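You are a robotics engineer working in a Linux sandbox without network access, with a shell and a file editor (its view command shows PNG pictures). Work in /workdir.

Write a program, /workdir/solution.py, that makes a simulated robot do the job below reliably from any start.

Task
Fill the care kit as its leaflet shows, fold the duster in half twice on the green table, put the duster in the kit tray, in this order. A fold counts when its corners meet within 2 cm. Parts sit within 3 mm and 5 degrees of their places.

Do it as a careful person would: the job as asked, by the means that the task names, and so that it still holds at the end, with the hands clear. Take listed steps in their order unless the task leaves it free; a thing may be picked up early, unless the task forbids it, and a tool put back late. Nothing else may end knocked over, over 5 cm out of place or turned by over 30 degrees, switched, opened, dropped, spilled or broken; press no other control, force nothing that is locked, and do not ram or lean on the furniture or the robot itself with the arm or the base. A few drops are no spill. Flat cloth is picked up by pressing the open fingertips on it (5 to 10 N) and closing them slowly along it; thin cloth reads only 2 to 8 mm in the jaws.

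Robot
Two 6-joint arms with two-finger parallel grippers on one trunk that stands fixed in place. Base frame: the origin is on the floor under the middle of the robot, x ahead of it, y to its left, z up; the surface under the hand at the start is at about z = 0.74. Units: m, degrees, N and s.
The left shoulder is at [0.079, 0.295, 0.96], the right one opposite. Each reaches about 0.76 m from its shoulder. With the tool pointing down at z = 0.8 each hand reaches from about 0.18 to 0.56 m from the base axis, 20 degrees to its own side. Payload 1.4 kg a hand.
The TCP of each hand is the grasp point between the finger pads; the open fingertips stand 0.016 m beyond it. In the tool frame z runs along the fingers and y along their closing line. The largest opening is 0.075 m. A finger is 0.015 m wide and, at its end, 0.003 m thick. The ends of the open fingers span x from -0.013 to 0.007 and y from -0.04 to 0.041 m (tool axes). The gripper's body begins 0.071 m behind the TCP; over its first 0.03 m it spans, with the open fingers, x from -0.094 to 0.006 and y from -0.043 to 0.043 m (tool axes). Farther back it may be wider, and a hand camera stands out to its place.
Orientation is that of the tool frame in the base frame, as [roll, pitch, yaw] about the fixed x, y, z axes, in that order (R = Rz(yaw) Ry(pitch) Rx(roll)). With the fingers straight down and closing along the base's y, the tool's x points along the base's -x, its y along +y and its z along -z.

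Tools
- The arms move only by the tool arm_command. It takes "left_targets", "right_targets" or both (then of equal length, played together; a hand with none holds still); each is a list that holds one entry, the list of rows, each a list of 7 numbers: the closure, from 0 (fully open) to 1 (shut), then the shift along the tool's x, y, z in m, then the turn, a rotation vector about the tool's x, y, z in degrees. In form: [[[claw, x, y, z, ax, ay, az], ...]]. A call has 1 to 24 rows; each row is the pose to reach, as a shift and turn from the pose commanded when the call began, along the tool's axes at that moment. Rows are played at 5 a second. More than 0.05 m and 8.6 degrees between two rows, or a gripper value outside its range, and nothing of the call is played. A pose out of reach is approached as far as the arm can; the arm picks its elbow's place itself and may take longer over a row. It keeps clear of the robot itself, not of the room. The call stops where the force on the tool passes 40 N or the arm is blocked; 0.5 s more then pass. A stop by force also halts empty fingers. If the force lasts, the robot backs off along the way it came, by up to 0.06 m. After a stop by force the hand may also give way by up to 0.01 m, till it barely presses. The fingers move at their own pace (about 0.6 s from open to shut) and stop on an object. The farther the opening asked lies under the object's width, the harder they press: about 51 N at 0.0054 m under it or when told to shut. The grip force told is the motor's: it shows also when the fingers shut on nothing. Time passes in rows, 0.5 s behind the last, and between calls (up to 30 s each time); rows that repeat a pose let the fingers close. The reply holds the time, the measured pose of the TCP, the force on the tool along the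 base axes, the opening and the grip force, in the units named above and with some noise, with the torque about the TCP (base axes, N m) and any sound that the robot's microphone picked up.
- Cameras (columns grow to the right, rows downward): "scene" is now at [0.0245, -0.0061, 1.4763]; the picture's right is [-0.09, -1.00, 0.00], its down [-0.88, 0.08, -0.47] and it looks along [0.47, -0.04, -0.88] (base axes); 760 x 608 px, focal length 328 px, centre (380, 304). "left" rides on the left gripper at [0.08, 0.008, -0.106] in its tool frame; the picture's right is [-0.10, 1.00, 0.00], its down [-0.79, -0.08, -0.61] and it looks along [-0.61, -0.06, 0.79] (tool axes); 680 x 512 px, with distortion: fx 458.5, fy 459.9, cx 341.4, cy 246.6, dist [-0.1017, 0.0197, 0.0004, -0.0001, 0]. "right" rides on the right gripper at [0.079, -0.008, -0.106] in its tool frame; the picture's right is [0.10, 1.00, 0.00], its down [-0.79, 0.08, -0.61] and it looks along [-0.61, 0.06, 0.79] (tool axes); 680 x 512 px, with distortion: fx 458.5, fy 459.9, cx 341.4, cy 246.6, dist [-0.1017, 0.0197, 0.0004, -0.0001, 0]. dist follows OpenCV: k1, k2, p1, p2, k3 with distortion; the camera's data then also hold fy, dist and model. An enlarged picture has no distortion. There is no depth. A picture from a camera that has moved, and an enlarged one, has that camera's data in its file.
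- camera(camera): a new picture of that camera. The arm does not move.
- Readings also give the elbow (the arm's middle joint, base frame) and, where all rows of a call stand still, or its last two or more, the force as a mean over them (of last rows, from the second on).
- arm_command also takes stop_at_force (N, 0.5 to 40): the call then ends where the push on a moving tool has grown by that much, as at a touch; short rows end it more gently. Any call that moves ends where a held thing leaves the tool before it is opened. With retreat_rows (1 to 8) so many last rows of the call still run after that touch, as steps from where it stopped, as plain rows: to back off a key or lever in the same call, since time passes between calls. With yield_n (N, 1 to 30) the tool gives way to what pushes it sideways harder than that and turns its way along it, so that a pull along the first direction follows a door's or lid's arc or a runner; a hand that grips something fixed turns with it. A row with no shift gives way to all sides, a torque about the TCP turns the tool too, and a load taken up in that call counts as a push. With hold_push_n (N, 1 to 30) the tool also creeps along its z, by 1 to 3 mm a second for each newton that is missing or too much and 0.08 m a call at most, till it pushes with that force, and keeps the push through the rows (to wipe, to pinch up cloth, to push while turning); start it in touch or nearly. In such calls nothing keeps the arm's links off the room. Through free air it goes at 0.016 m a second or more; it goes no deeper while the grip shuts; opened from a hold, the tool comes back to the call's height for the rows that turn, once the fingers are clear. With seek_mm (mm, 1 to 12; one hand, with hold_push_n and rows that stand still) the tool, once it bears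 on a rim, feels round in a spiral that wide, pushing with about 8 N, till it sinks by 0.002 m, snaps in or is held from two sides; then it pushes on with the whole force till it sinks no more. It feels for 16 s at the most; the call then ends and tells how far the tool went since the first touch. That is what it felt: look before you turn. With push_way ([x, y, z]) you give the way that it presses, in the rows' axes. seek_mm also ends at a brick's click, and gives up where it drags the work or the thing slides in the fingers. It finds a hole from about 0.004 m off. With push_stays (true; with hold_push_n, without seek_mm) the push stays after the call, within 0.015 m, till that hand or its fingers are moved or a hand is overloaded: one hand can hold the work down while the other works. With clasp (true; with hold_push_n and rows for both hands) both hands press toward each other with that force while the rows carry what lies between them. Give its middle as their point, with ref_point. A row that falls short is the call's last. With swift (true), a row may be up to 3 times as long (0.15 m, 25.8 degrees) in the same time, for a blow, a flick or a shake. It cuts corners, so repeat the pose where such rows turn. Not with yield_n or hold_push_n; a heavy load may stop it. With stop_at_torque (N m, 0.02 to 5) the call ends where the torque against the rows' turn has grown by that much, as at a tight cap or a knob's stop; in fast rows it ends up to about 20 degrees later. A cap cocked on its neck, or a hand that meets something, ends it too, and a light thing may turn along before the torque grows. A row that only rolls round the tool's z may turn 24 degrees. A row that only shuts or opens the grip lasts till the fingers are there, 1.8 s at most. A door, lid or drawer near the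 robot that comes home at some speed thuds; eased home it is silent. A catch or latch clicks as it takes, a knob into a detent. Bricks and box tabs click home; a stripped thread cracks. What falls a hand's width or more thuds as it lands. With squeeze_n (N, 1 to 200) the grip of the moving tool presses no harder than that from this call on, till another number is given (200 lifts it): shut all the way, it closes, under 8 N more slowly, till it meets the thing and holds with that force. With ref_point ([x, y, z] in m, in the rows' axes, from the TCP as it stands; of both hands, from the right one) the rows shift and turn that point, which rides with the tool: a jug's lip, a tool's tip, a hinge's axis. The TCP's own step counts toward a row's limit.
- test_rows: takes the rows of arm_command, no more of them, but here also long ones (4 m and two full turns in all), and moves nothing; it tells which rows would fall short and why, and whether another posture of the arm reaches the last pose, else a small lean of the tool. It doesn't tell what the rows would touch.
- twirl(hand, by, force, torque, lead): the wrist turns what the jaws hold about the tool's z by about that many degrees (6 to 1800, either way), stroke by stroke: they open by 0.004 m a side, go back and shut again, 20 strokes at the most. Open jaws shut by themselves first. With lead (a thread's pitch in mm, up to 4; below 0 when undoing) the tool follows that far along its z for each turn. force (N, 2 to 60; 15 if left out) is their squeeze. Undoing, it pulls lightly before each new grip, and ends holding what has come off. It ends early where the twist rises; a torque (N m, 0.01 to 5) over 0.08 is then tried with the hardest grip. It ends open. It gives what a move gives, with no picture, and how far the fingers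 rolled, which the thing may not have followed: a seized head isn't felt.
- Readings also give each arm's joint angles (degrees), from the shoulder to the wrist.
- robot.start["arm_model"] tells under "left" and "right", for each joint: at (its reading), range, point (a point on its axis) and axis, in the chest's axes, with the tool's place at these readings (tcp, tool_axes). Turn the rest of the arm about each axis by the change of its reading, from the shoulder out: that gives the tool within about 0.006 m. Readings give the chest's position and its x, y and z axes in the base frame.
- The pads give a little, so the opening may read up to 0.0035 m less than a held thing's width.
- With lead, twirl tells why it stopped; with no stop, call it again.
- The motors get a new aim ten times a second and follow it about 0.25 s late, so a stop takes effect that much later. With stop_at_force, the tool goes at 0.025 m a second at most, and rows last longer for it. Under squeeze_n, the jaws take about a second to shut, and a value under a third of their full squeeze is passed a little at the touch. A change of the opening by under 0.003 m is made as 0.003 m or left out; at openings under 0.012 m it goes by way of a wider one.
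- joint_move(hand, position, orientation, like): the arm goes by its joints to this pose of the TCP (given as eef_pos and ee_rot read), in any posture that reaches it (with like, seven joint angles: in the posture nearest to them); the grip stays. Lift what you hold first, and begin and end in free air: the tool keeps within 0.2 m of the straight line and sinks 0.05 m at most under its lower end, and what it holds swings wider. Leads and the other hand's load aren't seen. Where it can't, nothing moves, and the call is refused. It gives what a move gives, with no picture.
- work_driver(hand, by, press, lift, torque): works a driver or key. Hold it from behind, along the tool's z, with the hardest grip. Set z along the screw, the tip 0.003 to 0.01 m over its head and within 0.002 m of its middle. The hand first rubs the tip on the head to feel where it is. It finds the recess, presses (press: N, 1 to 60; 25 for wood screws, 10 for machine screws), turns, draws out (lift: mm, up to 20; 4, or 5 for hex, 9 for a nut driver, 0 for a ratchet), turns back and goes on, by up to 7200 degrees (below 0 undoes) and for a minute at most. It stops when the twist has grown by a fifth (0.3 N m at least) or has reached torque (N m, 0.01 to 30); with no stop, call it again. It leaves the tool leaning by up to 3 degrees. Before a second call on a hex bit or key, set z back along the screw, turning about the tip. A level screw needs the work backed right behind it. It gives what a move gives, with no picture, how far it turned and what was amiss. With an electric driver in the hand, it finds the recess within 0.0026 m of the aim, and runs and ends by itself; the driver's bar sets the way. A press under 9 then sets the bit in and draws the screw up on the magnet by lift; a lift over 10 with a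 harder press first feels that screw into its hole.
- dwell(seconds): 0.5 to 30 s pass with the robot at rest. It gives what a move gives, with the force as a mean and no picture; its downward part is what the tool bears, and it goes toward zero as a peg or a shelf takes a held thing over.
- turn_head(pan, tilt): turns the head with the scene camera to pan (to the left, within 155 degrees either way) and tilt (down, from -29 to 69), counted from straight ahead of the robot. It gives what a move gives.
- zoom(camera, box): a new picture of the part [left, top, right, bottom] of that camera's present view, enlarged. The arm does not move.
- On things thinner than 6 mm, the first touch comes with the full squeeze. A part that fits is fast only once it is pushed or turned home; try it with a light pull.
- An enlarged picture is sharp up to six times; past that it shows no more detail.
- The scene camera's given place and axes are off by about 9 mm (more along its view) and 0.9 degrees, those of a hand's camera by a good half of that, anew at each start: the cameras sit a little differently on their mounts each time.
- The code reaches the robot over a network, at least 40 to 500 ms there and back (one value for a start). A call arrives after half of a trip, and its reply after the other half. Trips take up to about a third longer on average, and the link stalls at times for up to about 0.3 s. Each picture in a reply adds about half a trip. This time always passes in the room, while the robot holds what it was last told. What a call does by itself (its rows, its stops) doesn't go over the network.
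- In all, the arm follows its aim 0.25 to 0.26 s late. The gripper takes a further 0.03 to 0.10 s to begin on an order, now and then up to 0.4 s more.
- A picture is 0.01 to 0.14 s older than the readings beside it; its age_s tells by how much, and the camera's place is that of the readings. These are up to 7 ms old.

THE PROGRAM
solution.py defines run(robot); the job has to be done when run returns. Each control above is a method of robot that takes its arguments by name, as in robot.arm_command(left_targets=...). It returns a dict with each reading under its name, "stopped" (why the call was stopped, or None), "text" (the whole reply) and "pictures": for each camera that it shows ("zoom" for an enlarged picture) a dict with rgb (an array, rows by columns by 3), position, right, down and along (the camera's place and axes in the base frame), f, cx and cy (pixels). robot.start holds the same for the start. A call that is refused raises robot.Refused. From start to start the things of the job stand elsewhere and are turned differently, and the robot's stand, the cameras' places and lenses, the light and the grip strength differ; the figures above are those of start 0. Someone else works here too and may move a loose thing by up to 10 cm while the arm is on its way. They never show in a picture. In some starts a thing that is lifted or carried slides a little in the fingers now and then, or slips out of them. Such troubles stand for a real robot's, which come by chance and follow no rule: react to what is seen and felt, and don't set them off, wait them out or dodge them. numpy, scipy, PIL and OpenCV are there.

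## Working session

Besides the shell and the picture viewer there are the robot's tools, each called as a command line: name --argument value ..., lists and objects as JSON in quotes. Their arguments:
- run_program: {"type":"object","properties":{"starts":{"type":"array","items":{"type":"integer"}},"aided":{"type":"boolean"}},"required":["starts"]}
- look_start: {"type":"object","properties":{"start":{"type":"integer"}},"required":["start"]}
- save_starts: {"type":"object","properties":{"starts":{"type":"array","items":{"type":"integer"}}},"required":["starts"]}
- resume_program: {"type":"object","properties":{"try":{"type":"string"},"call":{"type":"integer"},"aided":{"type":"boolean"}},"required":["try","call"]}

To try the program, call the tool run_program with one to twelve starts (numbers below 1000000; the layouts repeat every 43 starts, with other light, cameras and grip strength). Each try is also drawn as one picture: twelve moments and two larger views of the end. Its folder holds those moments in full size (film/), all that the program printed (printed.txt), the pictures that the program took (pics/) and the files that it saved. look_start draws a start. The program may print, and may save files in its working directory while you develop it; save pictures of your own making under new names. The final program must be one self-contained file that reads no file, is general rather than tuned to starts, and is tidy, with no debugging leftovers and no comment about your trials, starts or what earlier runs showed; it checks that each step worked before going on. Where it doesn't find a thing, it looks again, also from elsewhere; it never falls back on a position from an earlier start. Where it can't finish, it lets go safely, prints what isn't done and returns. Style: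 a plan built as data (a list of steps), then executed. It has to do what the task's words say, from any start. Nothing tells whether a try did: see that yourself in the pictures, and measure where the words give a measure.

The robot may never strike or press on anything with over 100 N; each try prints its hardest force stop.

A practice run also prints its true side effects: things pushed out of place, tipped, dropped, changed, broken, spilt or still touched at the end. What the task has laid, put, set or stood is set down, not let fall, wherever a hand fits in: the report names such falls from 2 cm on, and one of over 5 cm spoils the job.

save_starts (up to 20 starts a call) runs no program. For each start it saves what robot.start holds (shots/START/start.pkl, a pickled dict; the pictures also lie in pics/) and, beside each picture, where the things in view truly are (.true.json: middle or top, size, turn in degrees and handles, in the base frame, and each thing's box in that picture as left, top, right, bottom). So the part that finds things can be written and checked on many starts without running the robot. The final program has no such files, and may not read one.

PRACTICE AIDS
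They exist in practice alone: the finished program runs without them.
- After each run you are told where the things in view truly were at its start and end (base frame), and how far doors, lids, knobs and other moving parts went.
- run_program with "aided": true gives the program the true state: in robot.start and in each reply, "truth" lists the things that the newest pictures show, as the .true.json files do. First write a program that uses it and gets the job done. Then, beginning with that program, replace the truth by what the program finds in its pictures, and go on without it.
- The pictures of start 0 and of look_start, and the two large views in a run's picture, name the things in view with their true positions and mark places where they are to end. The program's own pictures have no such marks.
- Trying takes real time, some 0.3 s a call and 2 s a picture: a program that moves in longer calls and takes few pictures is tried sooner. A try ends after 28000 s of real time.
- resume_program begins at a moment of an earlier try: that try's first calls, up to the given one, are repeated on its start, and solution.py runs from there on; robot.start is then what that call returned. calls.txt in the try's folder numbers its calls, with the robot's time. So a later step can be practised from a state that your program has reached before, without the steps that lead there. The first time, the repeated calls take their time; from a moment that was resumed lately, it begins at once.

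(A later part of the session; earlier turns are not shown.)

```bash
cd /workdir && cat dev/xd.py && cat dev/x14.py && cat dev/devx.py && cat mk.sh lg.sh
```

```text
TIP=np.array([.005,0,.016])
def dirv(b): return about_z(b)[:,0]
def spread(C): return mm(max(norm(p-q) for p in C for q in C))
def ends(rim,M,u,band=.022):
    d=rim[0]-M; near=abs(d@np.cross(UP,u))<band; t=d@u
    return t[near&(t<0)].max(),t[near&(t>0)].min()
def tip_pose(at,heading,lean,way=UP,tilt=0):
    return placing(TIP,at,turned(np.cross(UP,way)*np.radians(tilt))@attitude(heading,lean))
CAM=box_points((.068,-.028,-.137),(.108,.028,-.097),.02); BODY=box_points((-.094,-.066,-.101),(.006,.066,-.071),.02)
def room(c,a,p):
    pts=p.outward(np.vstack([CAM,BODY])); return min(a.leeway(p),np.maximum(pts[:,0]-.165,pts[:,2]-.84).min()+.006,pts[:,2].min()-.74)
def fit(c,ats,heads,lean,way=UP,tilt=0,leans=range(-6,37,6),tilts=(0,-12,12,-24,24,-36)):
    best=None
    for cost,l,t in sorted((abs(l-lean)+1.5*abs(t),l,tilt+t) for l in leans for t in tilts if abs(tilt+t)<=40):
        P={a:tip_pose(ats[a],heads[a],l,way,t) for a in ats}; m=min(room(c,a,p) for a,p in P.items())
        if best is None or m>best[0]: best=m,P,(l,t,round(m*1e3))
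        if m>.012: break
    return best[1],best[2]
def pinch(c,poses,w=.037,force=6,shut=0,rows=None):
    c.grip(list(poses),w)
    for arm,p in poses.items(): c.travel(arm,p.shifted(-p.axes[:,2]*.04),height=.84)
    low={a:p.shifted(UP*.009) for a,p in poses.items()}
    c.move({a:[p] for a,p in low.items()},step=.01); c.settle(low)
    way=np.mean([a.reading.axes.T@-UP for a in poses],0).tolist()
    c.grip(list(poses),w,6,hold_push_n=force,push_way=way); A=[mm(a.pose.outward(TIP)-p.outward(TIP)) for a,p in poses.items()]
    c.grip(list(poses),shut,rows or int((w-shut)/.0033),hold_push_n=force,push_way=way,limp=True)
    c.grip(list(poses),shut,2,limp=True)
    print(' pressed',A,'shut',[mm(a.pose.outward(TIP)-p.outward(TIP)) for a,p in poses.items()],'w',[a.width for a in poses])
def follow(c,W,**k):
    return c.move({a:[P[a] for P in W] for a in W[0]},limp=True,**k)
def let_go(c,arms,way,w=.014):
    c.grip(arms,w,3,limp=True)
    c.move({a:[a.drawn_in(a.pose.shifted(-a.pose.axes[:,2]*d+way*e)) for d,e in((.012,.003),(.05,.006))] for a in arms},step=.008)
def clear(c,arms):
    if len(arms)>1:
        d=unit(flat(c.left.pose.at-c.right.pose.at))
        c.move({a:[a.drawn_in(a.pose.shifted(UP*.03+d*a.side*.03+[0,.05*a.side,0]))] for a in arms})
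    for a in sorted(arms,key=lambda a:a.pose.at[0]): c.park(a)
def plan1(c,C,phi=20,inset=.035,tilt=0,z=.008,drag=.02):
    mid={c.left:(C[0]+C[3])/2,c.right:(C[1]+C[2])/2}; ey=unit(flat(mid[c.left]-mid[c.right])); M=at_height(C.mean(0),TABLE_Z)
    at={a:at_height(mid[a]-a.side*ey*inset,TABLE_Z) for a in c.arms}; half=norm(at[c.left]-at[c.right])/2
    far=max(c.arms,key=lambda a:a.leeway(tip_pose(at[a],bearing(ey*a.side),0))+.02*a.side); a0=bearing(ey*far.side); phi*=far.side
    way=dirv(phi-90); S=np.array([max(.41,c.table[0]-.308+.155),.11 if far is c.left else max(0,c.table[1]+.04),TABLE_Z])
    end=S+way*.08+UP*z; top=end-way*(.17+drag)+UP*(.175-z)
    track=[(M,a0,0),(M+UP*.03,a0,0)]+[((M+UP*.175)*(1-k)+top*k,a0+(phi-a0)*j,0) for k,j in((.3,0),(.6,.33),(.85,.66),(1,1))]+[((top+end-way*drag)/2,phi,tilt/2),(end-way*drag+UP*drag*.3,phi,tilt),(end,phi,tilt)]
    W=[];I=[];lean=6
    for i,(m,h,t) in enumerate(track):
        P,info=fit(c,{a:m+dirv(h)*half*(1 if a is far else -1) for a in c.arms},{a:h for a in c.arms},lean,dirv(h-90),t,**({'tilts':(0,)} if i<2 else {})); W.append(P); I.append(info); lean=info[0]
    print('far',far.name,I); return W,way
def fold1(c,**k):
    C=cloth(c,'start'); W,way=plan1(c,C,**k)
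    pinch(c,W[0]); follow(c,W[1:6],step=.02); print(' up',[a.width for a in c.arms],c.stopped); cloth(c,'f1 up')
    follow(c,W[6:],step=.012); cloth(c,'f1 laid'); let_go(c,c.arms,way); clear(c,c.arms)
    C=cloth(c,'fold1'); F=np.array([way,np.cross(UP,way)]); print('GAPS',mm(F@(C[0]-C[3])),mm(F@(C[1]-C[2]))); return C,way
def strip_frame(c,way):
    c.survey_duster(); K=duster_corners(c.rim); K=K[np.argsort(K@way)]; op,cl=K[:2].mean(0),K[2:].mean(0)
    M=at_height((op+cl)/2,TABLE_Z); u=unit(flat(cl-op)); t0,t1=ends(c.rim,M,u)
    print('strip',mm([t0,t1,norm(K[0]-K[1]),norm(K[2]-K[3])]),'skew',round(bearing(u)-bearing(way))); return M,u,t0,t1
def fold2(c,C,way,w=.037,force=6,lean=30,io=.03,ic=.025,tilt=0,z=.01,drag=.02,sign=1,ex=.42,ey=0.,release=True,held=None,L=.17,**k):
    M,u,t0,t1=held or strip_frame(c,way); n=np.cross(UP,u); print(' truth mid off',mm([((C[0]+C[1])/2-M)@n,((C[2]+C[3])/2-M)@n]))
    at={c.right:M+u*(t1-ic),c.left:M+u*(t0+io)}; half=norm(at[c.left]-at[c.right])/2; M=(at[c.left]+at[c.right])/2; a0=bearing(u)
    way=np.array([sign,0,0.]); end=np.array([max(ex,c.table[0]-.308+.11)+.08*sign,ey,TABLE_Z+z]); top=end-way*(L+drag)+UP*(.175-z)
    track=[(M,a0,0),(M+UP*.03,a0,0)]+[((M+UP*.175)*(1-q)+top*q,a0+(-90-a0)*j,0) for q,j in((.3,0),(1,1))]+[((top+end-way*drag)/2,-90,tilt/2),(end-way*drag+UP*drag*.3,-90,tilt),(end,-90,tilt)]
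    W=[];I=[]
    for i,(m,h,t) in enumerate(track):
        P,info=fit(c,{a:m-dirv(h)*half*a.side for a in c.arms},{c.left:h,c.right:h+180},lean,dirv(h+90)*sign,t,leans=(lean,),**({'tilts':(0,)} if i<2 else {})); W.append(P); I.append(info[1:])
    print(' plan',I); held or pinch2(c,W[0],w,force,**k); D=cloth(c,'pinched')
    print(' gath',mm([[abs((D[i]-C[i])@n) for i in(0,1)],[abs((D[i]-C[i])@n) for i in(3,2)]]))
    follow(c,W[1:4],step=.02); print(' up',[a.width for a in c.arms],c.stopped,(cloth(c,'f2 up')[:,2]*1e3-740).round())
    follow(c,W[4:],step=.012); C=cloth(c,'f2 laid'); print(' laid SPREAD',spread(C),mm((C-C.mean(0))[:,:2]))
    if release:
        let_go(c,c.arms,way,.018); clear(c,c.arms); C=cloth(c,'fold2',end-way*.08,.18); print('SPREAD',spread(C),mm((C-C.mean(0))[:,:2]))
    return C,way
def facing1(c,inset=.03,tilt=0,z=.008,drag=.02,lean=12,sign=1,pull=0,x=.41):
    C=cloth(c,'start'); mid={c.left:(C[0]+C[3])/2,c.right:(C[1]+C[2])/2}; ey=unit(flat(mid[c.left]-mid[c.right])); M=at_height(C.mean(0),TABLE_Z)
    half=norm(mid[c.left]-mid[c.right])/2-inset; a0=bearing(-ey); way=np.array([sign,0,0.])
    end=np.array([c.table[0]-.308+.19+.08*sign,max(0,c.table[1]+.045),TABLE_Z+z]); top=end-way*(.17+drag)+UP*(.175-z)
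    track=[(M,a0,0),(M+UP*.03,a0,0)]+[((M+UP*.175)*(1-k)+top*k,a0+(-90-a0)*j,0) for k,j in((.3,0),(1,1))]+[((top+end-way*drag)/2,-90,tilt/2),(end-way*drag+UP*drag*.3,-90,tilt),(end,-90,tilt)]
    W=[];I=[]
    for i,(m,h,t) in enumerate(track):
        P,info=fit(c,{a:m-dirv(h)*(half+pull*(i>1))*a.side for a in c.arms},{c.left:h,c.right:h+180},lean,dirv(h+90)*sign,t,leans=(lean,),**({'tilts':(0,)} if i<2 else {})); W.append(P); I.append(info[1:])
    print(' plan',I); pinch(c,W[0]); follow(c,W[1:4],step=.02); C=cloth(c,'f1 up'); print(' hang',mm(C[0]-C[3]),mm(C[1]-C[2]))
    follow(c,W[4:],step=.012); C=cloth(c,'f1 laid'); print(' laid',mm(C[0]-C[3])[:2],mm(C[1]-C[2])[:2]); let_go(c,c.arms,way); clear(c,c.arms)
    C=cloth(c,'fold1'); print('GAPS',mm(C[0]-C[3])[:2],mm(C[1]-C[2])[:2]); return C,way
def truth_cloth(c,at):
    m=c.head.project(at); T=c.robot.zoom(camera='scene',box=[int(v) for v in np.r_[m-(120,96),m+(120,96)]])['truth']; t=[t for t in T if t['name']=='duster'][0]
    return to_map(c,t['own_corners'])

def spin(c,C,mode,force=3,w=.075,r=.10,rows=18):
    c.survey_duster(); K=duster_corners(c.rim); M=at_height(K.mean(0),TABLE_Z); h=bearing(K[3]+K[2]-K[0]-K[1]); turn=90-h
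    if mode=='one':
        a=c.right; c.grip([a],w); P={a:fit(c,{a:M},{a:h},6,tilts=(0,))[0][a]}
        path=lambda k:{a:P[a].turned_about(M,about_z(turn*k))}
    else:
        c.grip(c.arms,w); u=dirv(h+90)
        path=lambda k:{a:tip_pose(M+dirv(h+90+turn*k)*r*a.side,(h-90*a.side)*(1-k)+(-20 if a is c.left else 75)*k,20) for a in c.arms}; P=path(0)
    for a,p in P.items(): c.travel(a,p.shifted(UP*.03),height=.84)
    c.move({a:[p.shifted(UP*.006)] for a,p in P.items()},step=.01); pw=np.mean([a.reading.axes.T@-UP for a in P],0).tolist()
    c.grip(list(P),w,7,hold_push_n=force,push_way=pw); dz={a:(a.pose.outward(TIP)-P[a].outward(TIP))[2] for a in P}
    c.play({a:[(a.aim(path(k)[a].shifted(UP*dz[a])),w) for k in np.linspace(0,1,rows+1)[1:]] for a in P},hold_push_n=force,push_way=pw)
    print(' spun',c.stopped,mm(list(dz.values())),[mm(a.pose.outward(TIP)-path(1)[a].outward(TIP)) for a in P]); cloth(c,'spun')
    c.move({a:[a.pose.shifted(UP*.04)] for a in P},step=.01); clear(c,list(P))
    C=cloth(c,'turned'); print('GAPS',mm(C[0]-C[3])[:2],mm(C[1]-C[2])[:2],'angle',round(bearing(C[1]+C[2]-C[0]-C[3])),'len',mm(norm(C[1]-C[0]))); return C,np.array([0,-1.,0])
def rect(c):
    c.survey_duster(); K=duster_corners(c.rim)
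    if norm(K[0]-K[1])<norm(K[1]-K[2]): K=np.roll(K,1,0)
    return at_height(K.mean(0),TABLE_Z),unit(flat(K[1]+K[2]-K[0]-K[3])),K
def spin1(c,way,force,w=.075):
    a=c.right
    for k in range(3):
        M,u,K=rect(c); n=np.cross(UP,u); way=n*np.sign(n@way); turn=(-90-bearing(way)+180)%360-180
        if abs(turn)<7: break
        goal=np.array([c.table[0]-.308+.185,max(-.02,c.table[1]-.02) if k else M[1],TABLE_Z]); h=bearing(-way)
        c.grip([a],w); P=fit(c,{a:M},{a:h},12,tilts=(0,),leans=(12,18,24))[0][a]; path=lambda k:P.turned_about(M,about_z(turn*k)).shifted((goal-M)*k)
        c.travel(a,P.shifted(UP*.03),height=.84); c.move({a:[P.shifted(UP*.006)]},step=.01); pw=(a.reading.axes.T@-UP).tolist()
        c.grip([a],w,7,hold_push_n=force,push_way=pw); dz=(a.pose.outward(TIP)-P.outward(TIP))[2]; rows=int(min(24,max(6,abs(turn)/3.8,norm(goal-M)/.005)))
        c.play({a:[(a.aim(path(k).shifted(UP*dz)),w) for k in np.linspace(0,1,rows+1)[1:]]},hold_push_n=force,push_way=pw)
        c.move({a:[a.pose.shifted(UP*.04)]},step=.01); clear(c,[a]); way=about_z(turn)@way
        C=cloth(c,'turned'); F=np.array([unit(C[0]-C[1]),np.cross(UP,unit(C[0]-C[1]))]); print(' spin',force,'gaps',mm(F@(C[0]-C[3])),mm(F@(C[1]-C[2])),'angle',round(bearing(C[1]+C[2]-C[0]-C[3])),'len',mm(norm(C[1]-C[0])))
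    return C,way
def unpinch(c,arms,force=4):
    way=np.mean([a.reading.axes.T@-UP for a in arms],0).tolist()
    c.grip(arms,.008,1); c.grip(arms,.008,4,hold_push_n=force,push_way=way); c.grip(arms,.075,12,hold_push_n=force,push_way=way)
    c.move({a:[a.pose.shifted(UP*.025)] for a in arms},step=.01)
def repinch(c,poses,w,force,rows=None):
    c.grip(list(poses),w); low={a:p.shifted(UP*.009) for a,p in poses.items()}
    c.move({a:[p.shifted(UP*.012),p] for a,p in low.items()},step=.01); c.settle(low,tries=2)
    way=np.mean([a.reading.axes.T@-UP for a in poses],0).tolist()
    c.grip(list(poses),w,6,hold_push_n=force,push_way=way)
    c.grip(list(poses),0,rows or int(w/.0033),hold_push_n=force,push_way=way); c.grip(list(poses),0,2)

def spin2(c,offset=-15,r=.10,force=3,stretch=.002,rows=22):
    M,u,K=rect(c); u=u*np.sign(-u[1]); h=bearing(u); G=np.array([c.table[0]-.308+.185,max(0.,c.table[1]-.04),TABLE_Z])
    def at(k): return {a:M+(G-M)*np.clip(2*k-1,0,1)-a.side*dirv(h*(1-k)+offset)*(r+stretch*k) for a in c.arms}
    def path(k):
        P={}
        for a,p in at(k).items():
            head=.45*a.heading_to(p)-.55*90*a.side
            P[a]=next((q for q in (tip_pose(p,head,l) for l in range(22,50)) if a.reaches(q,.02)),tip_pose(p,head,50))
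        return P
    P=path(0); c.grip(c.arms,0)
    print(' spinplan',[[(round(room(c,a,p)*1e3),round(np.degrees(np.arccos(-p.axes[2,2])))) for a,p in path(k).items()] for k in(0,.5,1)])
    for a,p in P.items(): c.travel(a,p.shifted(UP*.03),height=.84)
    c.move({a:[p.shifted(UP*.006)] for a,p in P.items()},step=.01); pw=np.mean([a.reading.axes.T@-UP for a in P],0).tolist()
    c.grip(list(P),0,7,hold_push_n=force,push_way=pw); dz={a:(a.pose.outward(TIP)-P[a].outward(TIP))[2] for a in P}
    W=[path(k) for k in np.linspace(0,1,rows+1)[1:]]; W+=W[-1:]*2
    c.play({a:[(a.aim(w[a].shifted(UP*dz[a])),0) for w in W] for a in P},limp=True,hold_push_n=force,push_way=pw)
    print(' spun',c.stopped,mm(list(dz.values())),[mm(a.pose.outward(TIP)-W[-1][a].outward(TIP)) for a in P])
    c.move({a:[a.pose.shifted(UP*.04)] for a in P},step=.01); clear(c,list(P))
    C=cloth(c,'turned'); print('GAPS',mm(C[0]-C[3])[:2],mm(C[1]-C[2])[:2],'angle',round(bearing(C[1]+C[2]-C[0]-C[3])),'len',mm(norm(C[1]-C[0]))); return C,np.array([0,-1.,0])
def report(c,tag,at,w=.2):
    C=cloth(c,tag,at,w); print(' ',tag,'SPREAD',spread(C),mm((C-C.mean(0))[:,:2]),'w',c.right.width); return C
def carry(c,mode,regrip):
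    a=c.right; tray=np.array([c.table[0]-.146,c.table[1]-.266,.745]); way=np.array([-1.,0,0]); here=a.pose.outward(TIP)
    let_go(c,[c.left],way,.018); c.move({c.left:[c.left.pose.shifted([0,.05,.03])]}); c.park(c.left); C=report(c,'left off',here+[.06,.05,0])
    if regrip:
        P=a.pose; c.grip([a],.025,3,limp=True)
        if regrip>1: c.move({a:[P.shifted(-P.axes[:,2]*d+way*e) for d,e in((.012,.003),(.06,.006))]},step=.008,limp=True)
        c.call('dwell',seconds=1); report(c,'open',here+[.06,.05,0]); c.from_hand(a)
        if regrip>1: c.grip([a],.035); c.move({a:[P.shifted(-P.axes[:,2]*d+way*e) for d,e in((.012,.012),(-.002,.008))]},step=.008)
        c.grip([a],0,6,limp=True); c.grip([a],0,2,limp=True); C=report(c,'regrip',here+[.06,.05,0])
    here=a.pose.outward(TIP); reach=C.mean(0)-here; L=norm(flat(reach)); print(' reach',mm(reach))
    d=dirv(bearing(reach)); end=tray+[.075,.075,0]-reach*[1,1,0]; end[2]=.745+.012
    if mode=='H':
        g=dirv(30); W=[tip_pose(at_height(here+g*.02,.80),95,25,-g,25),tip_pose(at_height(here+g*L*.5,.88),105,12,-g,20),tip_pose(at_height(here+g*L*.8,.74+L+.025),115,0,-g,20)]
        print(' room',[round(a.leeway(p)*1e3) for p in W]); c.move({a:W},step=.015,limp=True); report(c,'hang',here,.28)
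        R=about_z(-90); end=tray+R@(end-tray); g=R@g; corner=tray+[.075,-.075,0]; top=at_height(corner,.77+L+.01); now=a.pose.outward(TIP)
        W=[tip_pose(at_height(now,top[2]),115,0,-dirv(30),20),tip_pose(at_height((now+top)/2-[.04,0,0],top[2]),70,0,-dirv(-15),20),tip_pose(top,30,0,-g,25)]
        print(' room',[round(a.leeway(p)*1e3) for p in W]); c.move({a:W},step=.012,limp=True); c.call('dwell',seconds=1); report(c,'over',tray,.28)
        d=unit(flat(corner-end)); W=[tip_pose(at_height(top,.745+L+.002),30,0,-g,25),tip_pose(at_height(end+d*L*.55,.745+L*.55),25,5,-g,25),tip_pose(end+d*.025+UP*.012,10,15,-g,28),tip_pose(end,5,20,-g,28)]
    elif mode=='L':
        W=[tip_pose(at_height(here+[.01,-.02,0],.79),90,30,way,20),tip_pose(at_height(tray+[.0,.10,0],.80),75,30,way,15),tip_pose(at_height(tray+[.02,-.03,0],.79),70,30,way,15),tip_pose(end+[.035,0,.012],85,25,way,25),tip_pose(end,90,25,way,25)]
    else:
        W=[tip_pose(at_height(here+[.02,-.01,0],.82),90,25,way,15),tip_pose(at_height(tray+[.03,.12,0],.85),90,20,way,15),tip_pose(at_height(tray+[.04,.02,0],.84),90,20,way,15),tip_pose(end+[.03,.015,.015],90,25,way,25),tip_pose(end,90,25,way,25)]
    print(' room',[round(a.leeway(p)*1e3) for p in W]); c.move({a:W},step=.01,limp=True); report(c,'laid',tray)
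    c.grip([a],.02,3,limp=True); c.move({a:[a.pose.shifted(-a.pose.axes[:,2]*k) for k in(.012,.06)]},step=.008,limp=True); c.park(a); C=report(c,'END',tray); print(' intray',mm(C.mean(0)-tray))
def pinch2(c,poses,w=.062,force=9,stroke=.036,rise=.003,slow=1):
    arms=list(poses); c.grip(arms,w)
    for arm,p in poses.items(): c.travel(arm,p.shifted(-p.axes[:,2]*.04),height=.84)
    low={a:p.shifted(UP*.009) for a,p in poses.items()}
    c.move({a:[p] for a,p in low.items()},step=.01); c.settle(low)
    way=np.mean([a.reading.axes.T@-UP for a in poses],0).tolist(); off=lambda:[mm(a.pose.outward(TIP)-p.outward(TIP)) for a,p in poses.items()]
    c.grip(arms,w,6,hold_push_n=force,push_way=way); A=off()
    ws=np.repeat(np.linspace(w,w-stroke,int(stroke/.0032)+1)[1:],slow).tolist(); ws+=ws[-1:]
    c.play({a:[(a.reading,x) for x in ws] for a in arms},limp=True,hold_push_n=force,push_way=way); B=off(); wb=[a.width for a in arms]
    if c.peek: cloth(c,'ridge'); c.from_hand(c.left)
    up={a:a.pose.shifted(UP*rise) for a in arms}; c.move({a:[p.shifted(UP*.001)] for a,p in up.items()},limp=True); c.settle(up,tries=2)
    c.grip(arms,0,6,limp=True); c.grip(arms,0,2,limp=True)
    print(' pressed',A,'ridge',B,wb,'shut',off(),'w',[a.width for a in poses])
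    if c.peek: c.from_hand(c.left)
def hang_lay(c,arms,ats,heads,lean,goal,tilt=30,L=.15,drag=.02,z=.01,floor=.74,clear=.03,tag='lay'):
    """ats: where tips are now; goal: where their middle ends."""
    m0=np.mean(list(ats.values()),0); rel={a:flat(p-m0) for a,p in ats.items()}; X=np.array([1.,0,0]); way=-X; end=at_height(goal,floor+z); top=at_height(end+X*(L+drag),floor+L+clear)
    track=[(m0+X*.01+UP*.03,tilt),(at_height(m0+X*L*.55,.74+L*.6),tilt*.7),(at_height(m0+X*L*.8,top[2]+.005),tilt*.5),((m0+X*L*.8+top)/2*[1,1,0]+UP*(top[2]+.005),tilt*.5),(top,tilt*.5),(at_height(top,floor+L+.005),tilt*.5),((top+end+X*drag)/2-UP*clear/2,tilt*.6),(end+X*drag+UP*drag*.3,tilt),(end,tilt)]
    W=[];I=[]
    for m,t in track:
        P={};J=[]
        for a in arms:
            Q,info=fit(c,{a:m+rel[a]},{a:heads[a]},lean,way,t,leans=range(lean-6*(len(arms)==1),60,6),tilts=(0,12,24)); P.update(Q); J.append(info)
        W.append(P); I.append(J)
    print(' carry plan',I)
    follow(c,W[:5],step=.015); report(c,tag+' hang',goal,.28); follow(c,W[5:],step=.01); return report(c,tag+' laid',goal)
def carry2(c,mode,regrip,lean):
    tray=np.array([c.table[0]-.146,c.table[1]-.266,.745]); way=np.array([-1.,0,0]); a=c.right; here=a.pose.outward(TIP); arms=c.arms if mode=='two' else [a]
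    if mode!='two': let_go(c,[c.left],way,.018); c.move({c.left:[c.left.pose.shifted([0,.05,.03])]}); c.park(c.left); C=report(c,'left off',here+[.06,.05,0])
    if regrip or mode=='slide':
        c.grip(arms,.036 if mode=='slide' else .018,3,limp=True); c.call('dwell',seconds=1); report(c,'open',here+[.06,.05,0]); c.from_hand(a)
        if mode=='slide': c.move({a:[a.pose.shifted([.002,.055,.002])]},step=.006,limp=True); c.from_hand(a)
        c.grip(arms,0,6,limp=True); c.grip(arms,0,2,limp=True); C=report(c,'regrip',here+[.06,.05,0])
    goal=tray+[-.065,{'two':.015,'one':-.02,'slide':0}[mode],0]
    hang_lay(c,arms,{a:a.pose.outward(TIP) for a in arms},{c.left:-90,c.right:90},lean,goal,floor=.745,clear=.045)
    let_go(c,arms,way,.018); clear(c,arms); C=report(c,'END',tray); print(' intray',mm(C.mean(0)-tray))

def experiment(robot):
    s=layout(robot); c=setup(robot); i=[0,8,30,26,20,28].index(s); c.peek=True
    C,way=facing1(c,tilt=36,sign=-1,inset=.025,lean=16); C,way=spin2(c,offset=-15)
    mode=('two','slide','two','one','one','slide')[i]; lean=37 if mode=='one' else 30
    C,way=fold2(c,C,way,w=(.062,.056,.068)[i%3],force=(9,13)[i%2],tilt=30,sign=-1,release=False,slow=2,ic=.058 if mode=='one' else .028,io=.024,lean=lean,z=.006)
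    carry2(c,mode,i in(2,4),lean)

import pickle, time
np.set_printoptions(precision=3,suppress=True,linewidth=170)
LAY={0: [0.423, 0.032, 0.535, -0.02], 1: [0.499, -0.004, 0.585, -0.07], 2: [0.413, 0.119, 0.535, 0.08], 3: [0.499, 0.02, 0.585, -0.02], 4: [0.439, 0.134, 0.535, 0.08], 5: [0.474, 0.029, 0.585, -0.02], 6: [0.479, 0.073, 0.585, 0.03], 7: [0.445, -0.034, 0.535, -0.07], 8: [0.434, 0.024, 0.535, -0.02], 9: [0.51, 0.149, 0.585, 0.08], 10: [0.489, 0.084, 0.585, 0.03], 11: [0.488, -0.079, 0.585, -0.12], 12: [0.475, -0.006, 0.585, -0.07], 13: [0.467, 0.133, 0.585, 0.08], 14: [0.537, 0.109, 0.635, 0.03], 15: [0.488, 0.064, 0.585, 0.03], 16: [0.4, 0.08, 0.485, 0.03], 17: [0.524, 0.063, 0.635, 0.03], 18: [0.504, 0.03, 0.585, -0.02], 19: [0.426, -0.011, 0.535, -0.07], 20: [0.42, 0.011, 0.535, -0.02], 21: [0.408, 0.133, 0.535, 0.08], 22: [0.378, 0.077, 0.485, 0.03], 23: [0.506, -0.032, 0.585, -0.07], 24: [0.457, 0.019, 0.585, -0.02], 25: [0.465, 0.018, 0.585, -0.02], 26: [0.427, -0.013, 0.535, -0.07], 27: [0.459, -0.087, 0.585, -0.12], 28: [0.435, 0.049, 0.535, -0.02], 29: [0.549, 0.019, 0.635, -0.02], 30: [0.452, 0.068, 0.535, 0.03], 31: [0.47, -0.03, 0.585, -0.07], 32: [0.539, 0.084, 0.635, 0.03], 33: [0.536, -0.031, 0.635, -0.07], 34: [0.5, 0.069, 0.585, 0.03], 35: [0.533, 0.014, 0.635, -0.02], 36: [0.497, 0.062, 0.585, 0.03], 37: [0.484, 0.116, 0.585, 0.03], 38: [0.487, 0.066, 0.585, 0.03], 39: [0.503, 0.123, 0.585, 0.08], 40: [0.422, -0.031, 0.535, -0.07], 41: [0.469, 0.074, 0.585, 0.03], 42: [0.528, 0.115, 0.635, 0.08]}
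def layout(robot):
    T=robot.start['truth']; k=[t for t in T if t['name']=='duster'][0]['centre'][:2]+[t for t in T if t['name']=='green table'][0]['top'][:2]
    return min(LAY,key=lambda s:norm(np.subtract(LAY[s],k)))
def to_map(c,P):
    t=c.true_table; return (np.array(P,float)-[t[0],t[1],0])@about_z(np.degrees(c.table[2])).T+[c.table[0],c.table[1],0]
def setup(robot,arms=(0,1)):
    c=Cell(robot); c.true_table=[t for t in robot.start['truth'] if t['name']=='green table'][0]['top']
    c.survey_table(); c.survey_duster()
    for i in arms: c.calibrate(c.arms[i])
    return c
def shot(c,at,w=0.25):
    half=np.array([1,.8])*w*1000*c.head.pixels_per_mm(at); m=c.head.project(at)
    return c.robot.zoom(camera='scene',box=[int(v) for v in np.r_[m-half,m+half]])['truth']
def cloth(c,tag,at=None,w=.25):
    T=shot(c,c.rim[0].mean(0) if at is None else at,w); t=[t for t in T if t['name']=='duster'][0]; C=to_map(c,t['own_corners'])
    print(tag,(C*1e3-[0,0,740]).round().astype(int).tolist(),'top',t['top_z'],'open',t['lies_open']); return C
def mm(v): return (np.asarray(v)*1e3).round(1).tolist()
import builtins, traceback
_log=open('log.txt','w')
def print(*a): builtins.print(*a,file=_log,flush=True)
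class Proxy:
    def __init__(s,r): s.r=r; s.start=r.start; s.Refused=r.Refused; s.f=open('replies.txt','w'); s.n=0
    def __getattr__(s,name):
        def call(**k):
            r=getattr(s.r,name)(**k); s.n+=1
            s.f.write(f"#{s.n} {name} { {a:(len(b[0]) if 'targets' in a else b) for a,b in k.items()} }\n")
            if name not in('camera','zoom'): s.f.write(r['text']+'\n')
            s.f.flush(); return r
        return call
def run(robot):
    t0=time.time()
    try: experiment(Proxy(robot))
    except Exception: print(traceback.format_exc()[-600:])
    print('real',round(time.time()-t0))
#!/bin/sh
cd /workdir; cat src/*.py dev/devx.py "$@" > solution.py; python3 -m py_compile solution.py
#!/bin/sh
# lg.sh run [pattern-to-drop]
for d in /workdir/runs/$1_start*; do echo "== ${d##*start}"; grep -v "^start\|^real${2:+\\|$2}" $d/log.txt | cut -c1-220; grep -h "out of reach\|stopped in" $d/replies.txt | cut -c1-150 | head -3; done
```

```bash
cd /workdir && cat src/a_head.py src/b_geom.py src/c_view.py src/d_things.py
```

```text
"""Fill the care kit as its leaflet shows, fold the duster twice and lay it in the kit tray."""
import re
from collections import namedtuple

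import cv2
import numpy as np
from scipy import ndimage
from scipy.spatial.transform import Rotation

# ---------------------------------------------------------------- geometry

UP = np.array([0.0, 0.0, 1.0])
TABLE_Z = 0.74


def unit(v):
    v = np.asarray(v, float)
    return v / np.maximum(np.linalg.norm(v, axis=-1, keepdims=True), 1e-12)


def norm(v):
    return np.linalg.norm(v, axis=-1)


def at_height(p, z):
    return np.array([p[0], p[1], z])


def flat(v):
    return at_height(v, 0.0)


def bearing(v):
    return np.degrees(np.arctan2(v[1], v[0]))


def turned(rotvec):
    return cv2.Rodrigues(np.asarray(rotvec, float))[0]


def about_z(degrees):
    return turned(UP * np.radians(degrees))


def rotvec_of(matrix):
    return Rotation.from_matrix(matrix).as_rotvec()


def segment(a, b, n):
    """Points along a straight edge, with their tangents."""
    a, b = np.asarray(a, float), np.asarray(b, float)
    return a + (b - a) * (np.arange(n)[:, None] + 0.5) / n, np.tile(unit(b - a), (n, 1))


def arc(centre, radius, n, start=0.0, end=2 * np.pi, axes=np.eye(3)):
    """Points along a circular edge, with their tangents."""
    a = (start + (np.arange(n) + 0.5) / n * (end - start))[:, None]
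    return (centre + radius * (np.cos(a) * axes[0] + np.sin(a) * axes[1]),
            np.cos(a) * axes[1] - np.sin(a) * axes[0])


def joined(edges):
    return np.vstack([e[0] for e in edges]), np.vstack([e[1] for e in edges])


def slopes(function, x, steps):
    """How a function changes along each of the steps, as columns."""
    value = function(x)
    return np.stack([(function(x + step * 1e-3) - value) / 1e-3 for step in steps], 1)


def solve(residuals, x, mean, spread, scale, rounds=4):
    """Robust Gauss-Newton fit of x under a Gaussian prior, given as deviations or as a covariance.

    Returns x and its covariance.
    """
    root = np.diag(spread) if np.ndim(spread) == 1 else np.linalg.cholesky(spread)
    x, firmness = np.array(x, float), np.eye(len(x))
    for _ in range(rounds):
        r = residuals(x)
        if not len(r):
            break
        jacobian = slopes(residuals, x, root.T)
        weighted = jacobian.T / (scale ** 2 + r ** 2)
        firmness = weighted @ jacobian + np.eye(len(x))
        x -= root @ np.linalg.solve(firmness, weighted @ r + np.linalg.solve(root, x - mean))
    return x, root @ np.linalg.solve(firmness, root.T)


class Pose(namedtuple("Pose", "at axes")):
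    """A place and an attitude; the columns of `axes` are the frame's x, y and z."""

    def shifted(self, by):
        return Pose(self.at + by, self.axes)

    def raised_to(self, z):
        return Pose(at_height(self.at, max(z, self.at[2])), self.axes)

    def outward(self, points):
        return self.at + np.asarray(points) @ self.axes.T

    def inward(self, points):
        return (np.asarray(points) - self.at) @ self.axes

    def turned_about(self, point, turn):
        return Pose(point + turn @ (self.at - point), turn @ self.axes)

    def toward(self, other, share):
        return Pose(self.at + (other.at - self.at) * share,
                    self.axes @ turned(rotvec_of(self.axes.T @ other.axes) * share))

    def gap(self, other):
        """The shift and the rotation vector that lead to the other pose, in this one's axes."""
        return np.r_[self.inward(other.at), rotvec_of(self.axes.T @ other.axes)]


def attitude(heading, lean):
    """The tool pointing down, its tip leaning toward the heading, its closing line level."""
    return about_z(heading) @ turned([0.0, np.radians(180 - lean), 0.0])


def placing(tool_point, at, axes):
    """The pose that brings a point of the tool to a place."""
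    return Pose(at - axes @ tool_point, axes)

# ---------------------------------------------------------------- pictures

class View:
    """A picture and its camera. The columns of `axes` are right, down and along.

    `tones` holds log brightness and the log ratios of red and of blue to green, less the colour cast.
    """

    def __init__(self, picture, cast=(0.0, 0.0)):
        self.rgb = np.asarray(picture["rgb"], np.float32)
        self.eye = np.array(picture["position"], float)
        self.axes = Rotation.from_matrix(np.array([picture[k] for k in ("right", "down", "along")]).T).as_matrix()
        self.focal = np.array([picture["f"], picture.get("fy", picture["f"])])
        self.centre = np.array([picture["cx"], picture["cy"]]) - 0.5
        self.lens = np.array(picture.get("dist", (0.0, 0.0)), float)[:2]
        self.size = np.array(self.rgb.shape[1::-1])
        self.smooth = cv2.GaussianBlur(self.rgb, (0, 0), 0.9)
        red, green, blue = np.log(cv2.GaussianBlur(self.rgb, (0, 0), 1.2) + 8).transpose(2, 0, 1)
        self.tones = np.dstack([green, red - green - cast[0], blue - green - cast[1]]).astype(np.float32)

    def placed(self, eye, axes):
        view = object.__new__(View)
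        view.__dict__.update(self.__dict__, eye=eye, axes=axes)
        return view

    def nudged(self, x):
        """The same picture, its camera shifted and turned along its own axes."""
        return self.placed(self.eye + self.axes @ x[:3], self.axes @ turned(x[3:6]))

    def bend(self, n):
        r2 = np.minimum((n * n).sum(-1, keepdims=True), 2.0)
        return 1 + self.lens[0] * r2 + self.lens[1] * r2 * r2

    def project(self, points):
        v = (np.asarray(points) - self.eye) @ self.axes
        n = v[..., :2] / np.maximum(v[..., 2:], 1e-3)
        return n * self.bend(n) * self.focal + self.centre

    def ray(self, pixels):
        n = seen = (np.asarray(pixels, float) - self.centre) / self.focal
        for _ in range(6):
            n = seen / self.bend(n)
        return np.concatenate([n, np.ones_like(n[..., :1])], -1) @ self.axes.T

    def on_plane(self, pixels, z):
        ray = self.ray(pixels)
        return self.eye + ray * (z - self.eye[2]) / np.minimum(ray[..., 2:], -1e-3)

    def shows(self, pixels, margin=2):
        return ((pixels >= margin) & (pixels < self.size - 1 - margin)).all(-1)

    def pixels_per_mm(self, point):
        return self.focal[0] * 1e-3 / ((point - self.eye) @ self.axes[:, 2])

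    def normals(self, points, tangents):
        """Where edge points appear, and the direction across the edge there."""
        pixels = self.project(points)
        along = unit(self.project(points + tangents * 1e-4) - pixels)
        return pixels, np.stack([-along[:, 1], along[:, 0]], 1)


def sample(image, pixels):
    """The image's values at a two-dimensional array of pixels."""
    pixels = np.clip(pixels, -1, 4000).astype(np.float32)
    parts = [cv2.remap(image, pixels[i:i + 30000], None, cv2.INTER_LINEAR, borderMode=cv2.BORDER_REPLICATE)
             for i in range(0, len(pixels), 30000)]
    return np.concatenate(parts).reshape(*pixels.shape[:2], -1)


def largest_patch(mask):
    count, labels, stats, _ = cv2.connectedComponentsWithStats(mask.astype(np.uint8))
    return labels == 1 + stats[1:, cv2.CC_STAT_AREA].argmax() if count > 1 else np.zeros(mask.shape, bool)


def border(mask):
    """The pixels round a mask's largest patch, in order."""
    contours = cv2.findContours(mask.astype(np.uint8), cv2.RETR_EXTERNAL, cv2.CHAIN_APPROX_NONE)[0]
    return max(contours, key=cv2.contourArea)[:, 0].astype(float) if contours else np.zeros((0, 2))


Edges = namedtuple("Edges", "index pixels normals")


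def find_edges(view, points, tangents, reach, image=None, free=None):
    """For each point of a model edge, the strongest edge in the picture within `reach` pixels across it."""
    image = view.smooth if image is None else image
    pixels, normals = view.normals(points, tangents)
    offsets = np.arange(-reach - 0.5, reach + 0.6, 0.5)
    profile = sample(image, pixels[:, None] + normals[:, None] * offsets[:, None])
    slope = norm(profile[:, 2:] - profile[:, :-2])
    peak = np.clip(slope.argmax(1), 1, slope.shape[1] - 2)
    before, top, after = (slope[np.arange(len(peak)), peak + k] for k in (-1, 0, 1))
    offset = offsets[peak + 1] + 0.25 * (before - after) / np.minimum(before - 2 * top + after, -1e-6)
    good = (top >= before) & (top >= after) & (top > 1.5) & view.shows(pixels, reach + 1)
    if free is not None:
        good &= sample(free, pixels[:, None])[:, 0, 0] > 0.5
    return Edges(np.flatnonzero(good), (pixels + normals * offset[:, None])[good], normals[good])


def misfit(view, points, edges):
    """How many pixels the model's points lie off the edges found for them."""
    return ((view.project(points[edges.index]) - edges.pixels) * edges.normals).sum(1)


def best_shift(view, points, tangents, reach, image=None, free=None):
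    """The shift in pixels that lays a model's edges best on the picture's."""
    image = view.smooth if image is None else image
    pixels, normals = view.normals(points, tangents)
    step = max(1.5, reach / 25)
    image = cv2.GaussianBlur(image, (0, 0), step / 1.5)
    steps = np.arange(-reach, reach + 0.1, step)
    shifts = np.stack(np.meshgrid(steps, steps), -1).reshape(-1, 1, 2)
    at = pixels + shifts
    across = norm(sample(image, at + normals * step) - sample(image, at - normals * step))
    along = norm(sample(image, at + normals[:, ::-1] * (step, -step)) - sample(image, at - normals[:, ::-1] * (step, -step)))
    worth = (across - along) / (across + along + 12) * view.shows(at)
    if free is not None:
        worth *= sample(free, at)[..., 0]
    return shifts[worth.sum(1).argmax(), 0]


# ---------------------------------------------------------------- table and duster

TABLE_SIZE = np.array([0.616, 0.897])
TABLE_TONE = np.array([-0.12, -0.12])
DUSTER_SIDE = 0.323
DUSTER_Z = TABLE_Z + 0.001


def colour_cast(view):
    """The camera's colour cast, judged by the green table top."""
    pixels = np.stack(np.meshgrid(*(np.arange(0, n, 4) for n in view.size)), -1)
    level, red, blue = view.tones[::4, ::4].transpose(2, 0, 1)
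    spot = view.on_plane(pixels, TABLE_Z)
    table = ((np.abs(spot[..., 0] - 0.53) < 0.3) & (np.abs(spot[..., 1]) < 0.55) & (level > 4.2)
             & (np.abs(red + blue + 0.26) < 0.09) & (np.abs(red - blue - 0.03) < 0.25))
    if table.sum() < 50:
        return np.zeros(2)
    return np.array([np.median(red[table]), np.median(blue[table])]) - TABLE_TONE


def greenness(view):
    """About 1 on the green table, lit or in shadow, and 0 on everything else."""
    red, blue = view.tones[..., 1], view.tones[..., 2]
    return np.clip((-red - blue - 0.09) / 0.1, 0, 1) * np.clip((0.22 - red + blue) / 0.1, 0, 1)


def yellowness(view):
    """About 1 on the yellow duster and 0 on the table, the tray and the robot."""
    red, blue = view.tones[..., 1], view.tones[..., 2]
    return np.clip((-blue - 0.27) / 0.14, 0, 1) * np.clip((-red - blue - 0.27) / 0.1, 0, 1)


def table_corners(place):
    signs = np.array([[-1, 1], [-1, -1], [1, -1], [1, 1]])
    corners = np.c_[signs * TABLE_SIZE / 2, np.zeros(4)] @ about_z(np.degrees(place[2])).T
    return corners + (place[0], place[1], TABLE_Z)


def table_edges(place, near_side=True):
    c = table_corners(place)
    return joined([segment(c[i], c[(i + 1) % 4], 80) for i in range(0 if near_side else 1, 4)])


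def find_table(view):
    """The table's middle and turn, roughly, or None."""
    cell, best = 0.005, (0.25, None)
    inner, outer = (np.round((TABLE_SIZE + grown) / cell / 2).astype(int) * 2 for grown in (0.0, 0.06))
    band = np.pad(np.pad(np.zeros(inner - 12), 6, constant_values=1), 6, constant_values=-1).astype(np.float32)
    grid = np.stack(np.meshgrid(np.arange(-0.1, 1.3, cell), np.arange(-0.9, 0.9, cell), [TABLE_Z], indexing="ij"), -1)[:, :, 0]
    for turn in range(-20, 21, 2):
        spots = grid @ about_z(turn).T
        score = cv2.matchTemplate(sample(greenness(view), view.project(spots))[..., 0], band, cv2.TM_CCORR)
        score /= (band > 0).sum()
        if score.max() > best[0]:
            row, column = np.array(np.unravel_index(score.argmax(), score.shape)) + outer // 2
            best = score.max(), np.r_[spots[row, column, :2], np.radians(turn)]
    return best[1]


def fit_table(wide, close, place):
    """Lays the table's rim on its pictures. Returns the table's place and the scene camera's mounting error.

    The robot's stand may hide the near side, so that side counts only at the end, and only where it agrees.
    """
    mean = np.r_[np.zeros(6), place]
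    sigma = np.r_[0.005, 0.005, 0.009, [0.009] * 3, 0.1, 0.1, 0.1]
    x, green = mean, {id(view): greenness(view) for view in [wide] + close}
    for views, reach, near_side in (([wide], 9, False), ([wide], 4, False), (close, 6, False), (close, 3, False),
                                    (close, 5, True), (close, 3, True)):
        points, tangents = table_edges(x[6:], near_side)
        seen = []
        for view in views:
            edges = find_edges(view.nudged(x), points, tangents, reach, green[id(view)] * 100)
            sides = edges.pixels[:, None] + edges.normals[:, None] * np.array([-7, -4, 4, 7])[:, None]
            across = sample(green[id(view)], sides)[..., 0] if len(sides) else np.zeros((0, 4))
            clean = (across[:, :2].min(1) > 0.7) & (across[:, 2:].max(1) < 0.4)
            seen.append((view, Edges(*(part[clean] for part in edges))))

        def residuals(x):
            points = table_edges(x[6:], near_side)[0]
            return np.concatenate([misfit(view.nudged(x), points, edges) for view, edges in seen])

        x = solve(residuals, x, mean, sigma, reach / 3)[0]
    return x[6:], x[:6], int((np.abs(residuals(x)) < 1).sum())


def duster_rim(view, z=DUSTER_Z):
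    """The duster's outline on the table, anticlockwise with a point every 4 mm, or None."""
    mask = cv2.morphologyEx((yellowness(view) > 0.5).astype(np.uint8), cv2.MORPH_OPEN, np.ones((3, 3)))
    pixels = border(mask)
    if len(pixels) < 100:
        return None
    points = ndimage.gaussian_filter1d(view.on_plane(pixels, z), 2, axis=0, mode="wrap")
    way = np.r_[0, np.cumsum(norm(np.diff(points, axis=0)))]
    points = np.stack([np.interp(np.arange(0, way[-1], 0.004), way, c) for c in points.T], 1)
    tangents = unit(np.roll(points, -1, 0) - np.roll(points, 1, 0))
    edges = find_edges(view, points, tangents, 3)
    points[edges.index] = view.on_plane(edges.pixels, z)
    return points, tangents



def duster_corners(rim):
    """The four corners on an outline: near left, near right, far right, far left."""
    points = rim[0]
    turn = (cv2.minAreaRect((points[:, :2] * 1000).astype(np.float32))[2] + 45) % 90 - 45
    corners = []
    for way in (135, 225, 315, 45):
        tip = (points @ about_z(turn + way)[:, 0]).argmax()
        sides = [points[(tip + sign * np.arange(2, 7)) % len(points), :2] for sign in (-1, 1)]
        normals = np.array([np.linalg.svd(side - side.mean(0))[2][1] for side in sides])
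        offsets = [normal @ (side.mean(0) - points[tip, :2]) for normal, side in zip(normals, sides)]
        step = np.linalg.lstsq(normals, offsets, rcond=0.3)[0]
        corners.append(points[tip] + np.r_[step, 0.0] * (norm(step) < 0.006))
    return np.array(corners)


def fingertip_pixels(view, expected):
    """Where the two dark fingertips end in a picture that has the duster behind them, or None."""
    level, tips = view.smooth.max(2), []
    for column, row in expected.astype(int):
        left, top = max(column - 110, 0), max(row - 110, 0)
        window = level[top:row + 130, left:column + 110]
        dark, light = np.percentile(window, 3), np.median(window[:40])
        rows, columns = np.nonzero(largest_patch(window < (2 * dark + light) / 3))
        if light < 1.7 * dark or len(rows) < 500 or rows.min() < 5:
            return None
        tips.append([left + columns[rows <= rows.min() + 4].mean(), top + rows.min() - 1.0])
    return np.array(tips)


def contrast(view):
    """The picture as colour more than brightness, so that shadows count for little."""
    return view.tones * np.float32([25, 150, 150])


def fit_edges(view, prior, edges, free, least=40):
    """The nudge that lays known edges on a picture and its covariance, or None if too few of them match."""
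    colours = contrast(view)
    wander = view.focal[0] * np.sqrt(np.trace(prior[3:, 3:]) + np.trace(prior[:3, :3]) / 0.3 ** 2)
    x = np.zeros(6)
    if wander > 15:
        shift = best_shift(view, *edges, min(3 * wander, 90), colours, free)
        x[3:5] = shift[::-1] * (1, -1) / view.focal
    for reach in [r for r in (20, 13, 9) if r < 2 * wander] + [6, 4, 3]:
        found = find_edges(view.nudged(x), *edges, reach, colours if reach > 4 else None, free)
        x, spread = solve(lambda x: misfit(view.nudged(x), edges[0], found), x, np.zeros(6), prior, reach / 3)
    matching = (np.abs(misfit(view.nudged(x), edges[0], found)) < 1.2).sum()
    if matching < max(least, 0.6 * len(found.index)):
        return None
    return x, np.linalg.inv((np.linalg.inv(spread) + 7 * np.linalg.inv(prior)) / 8)
```

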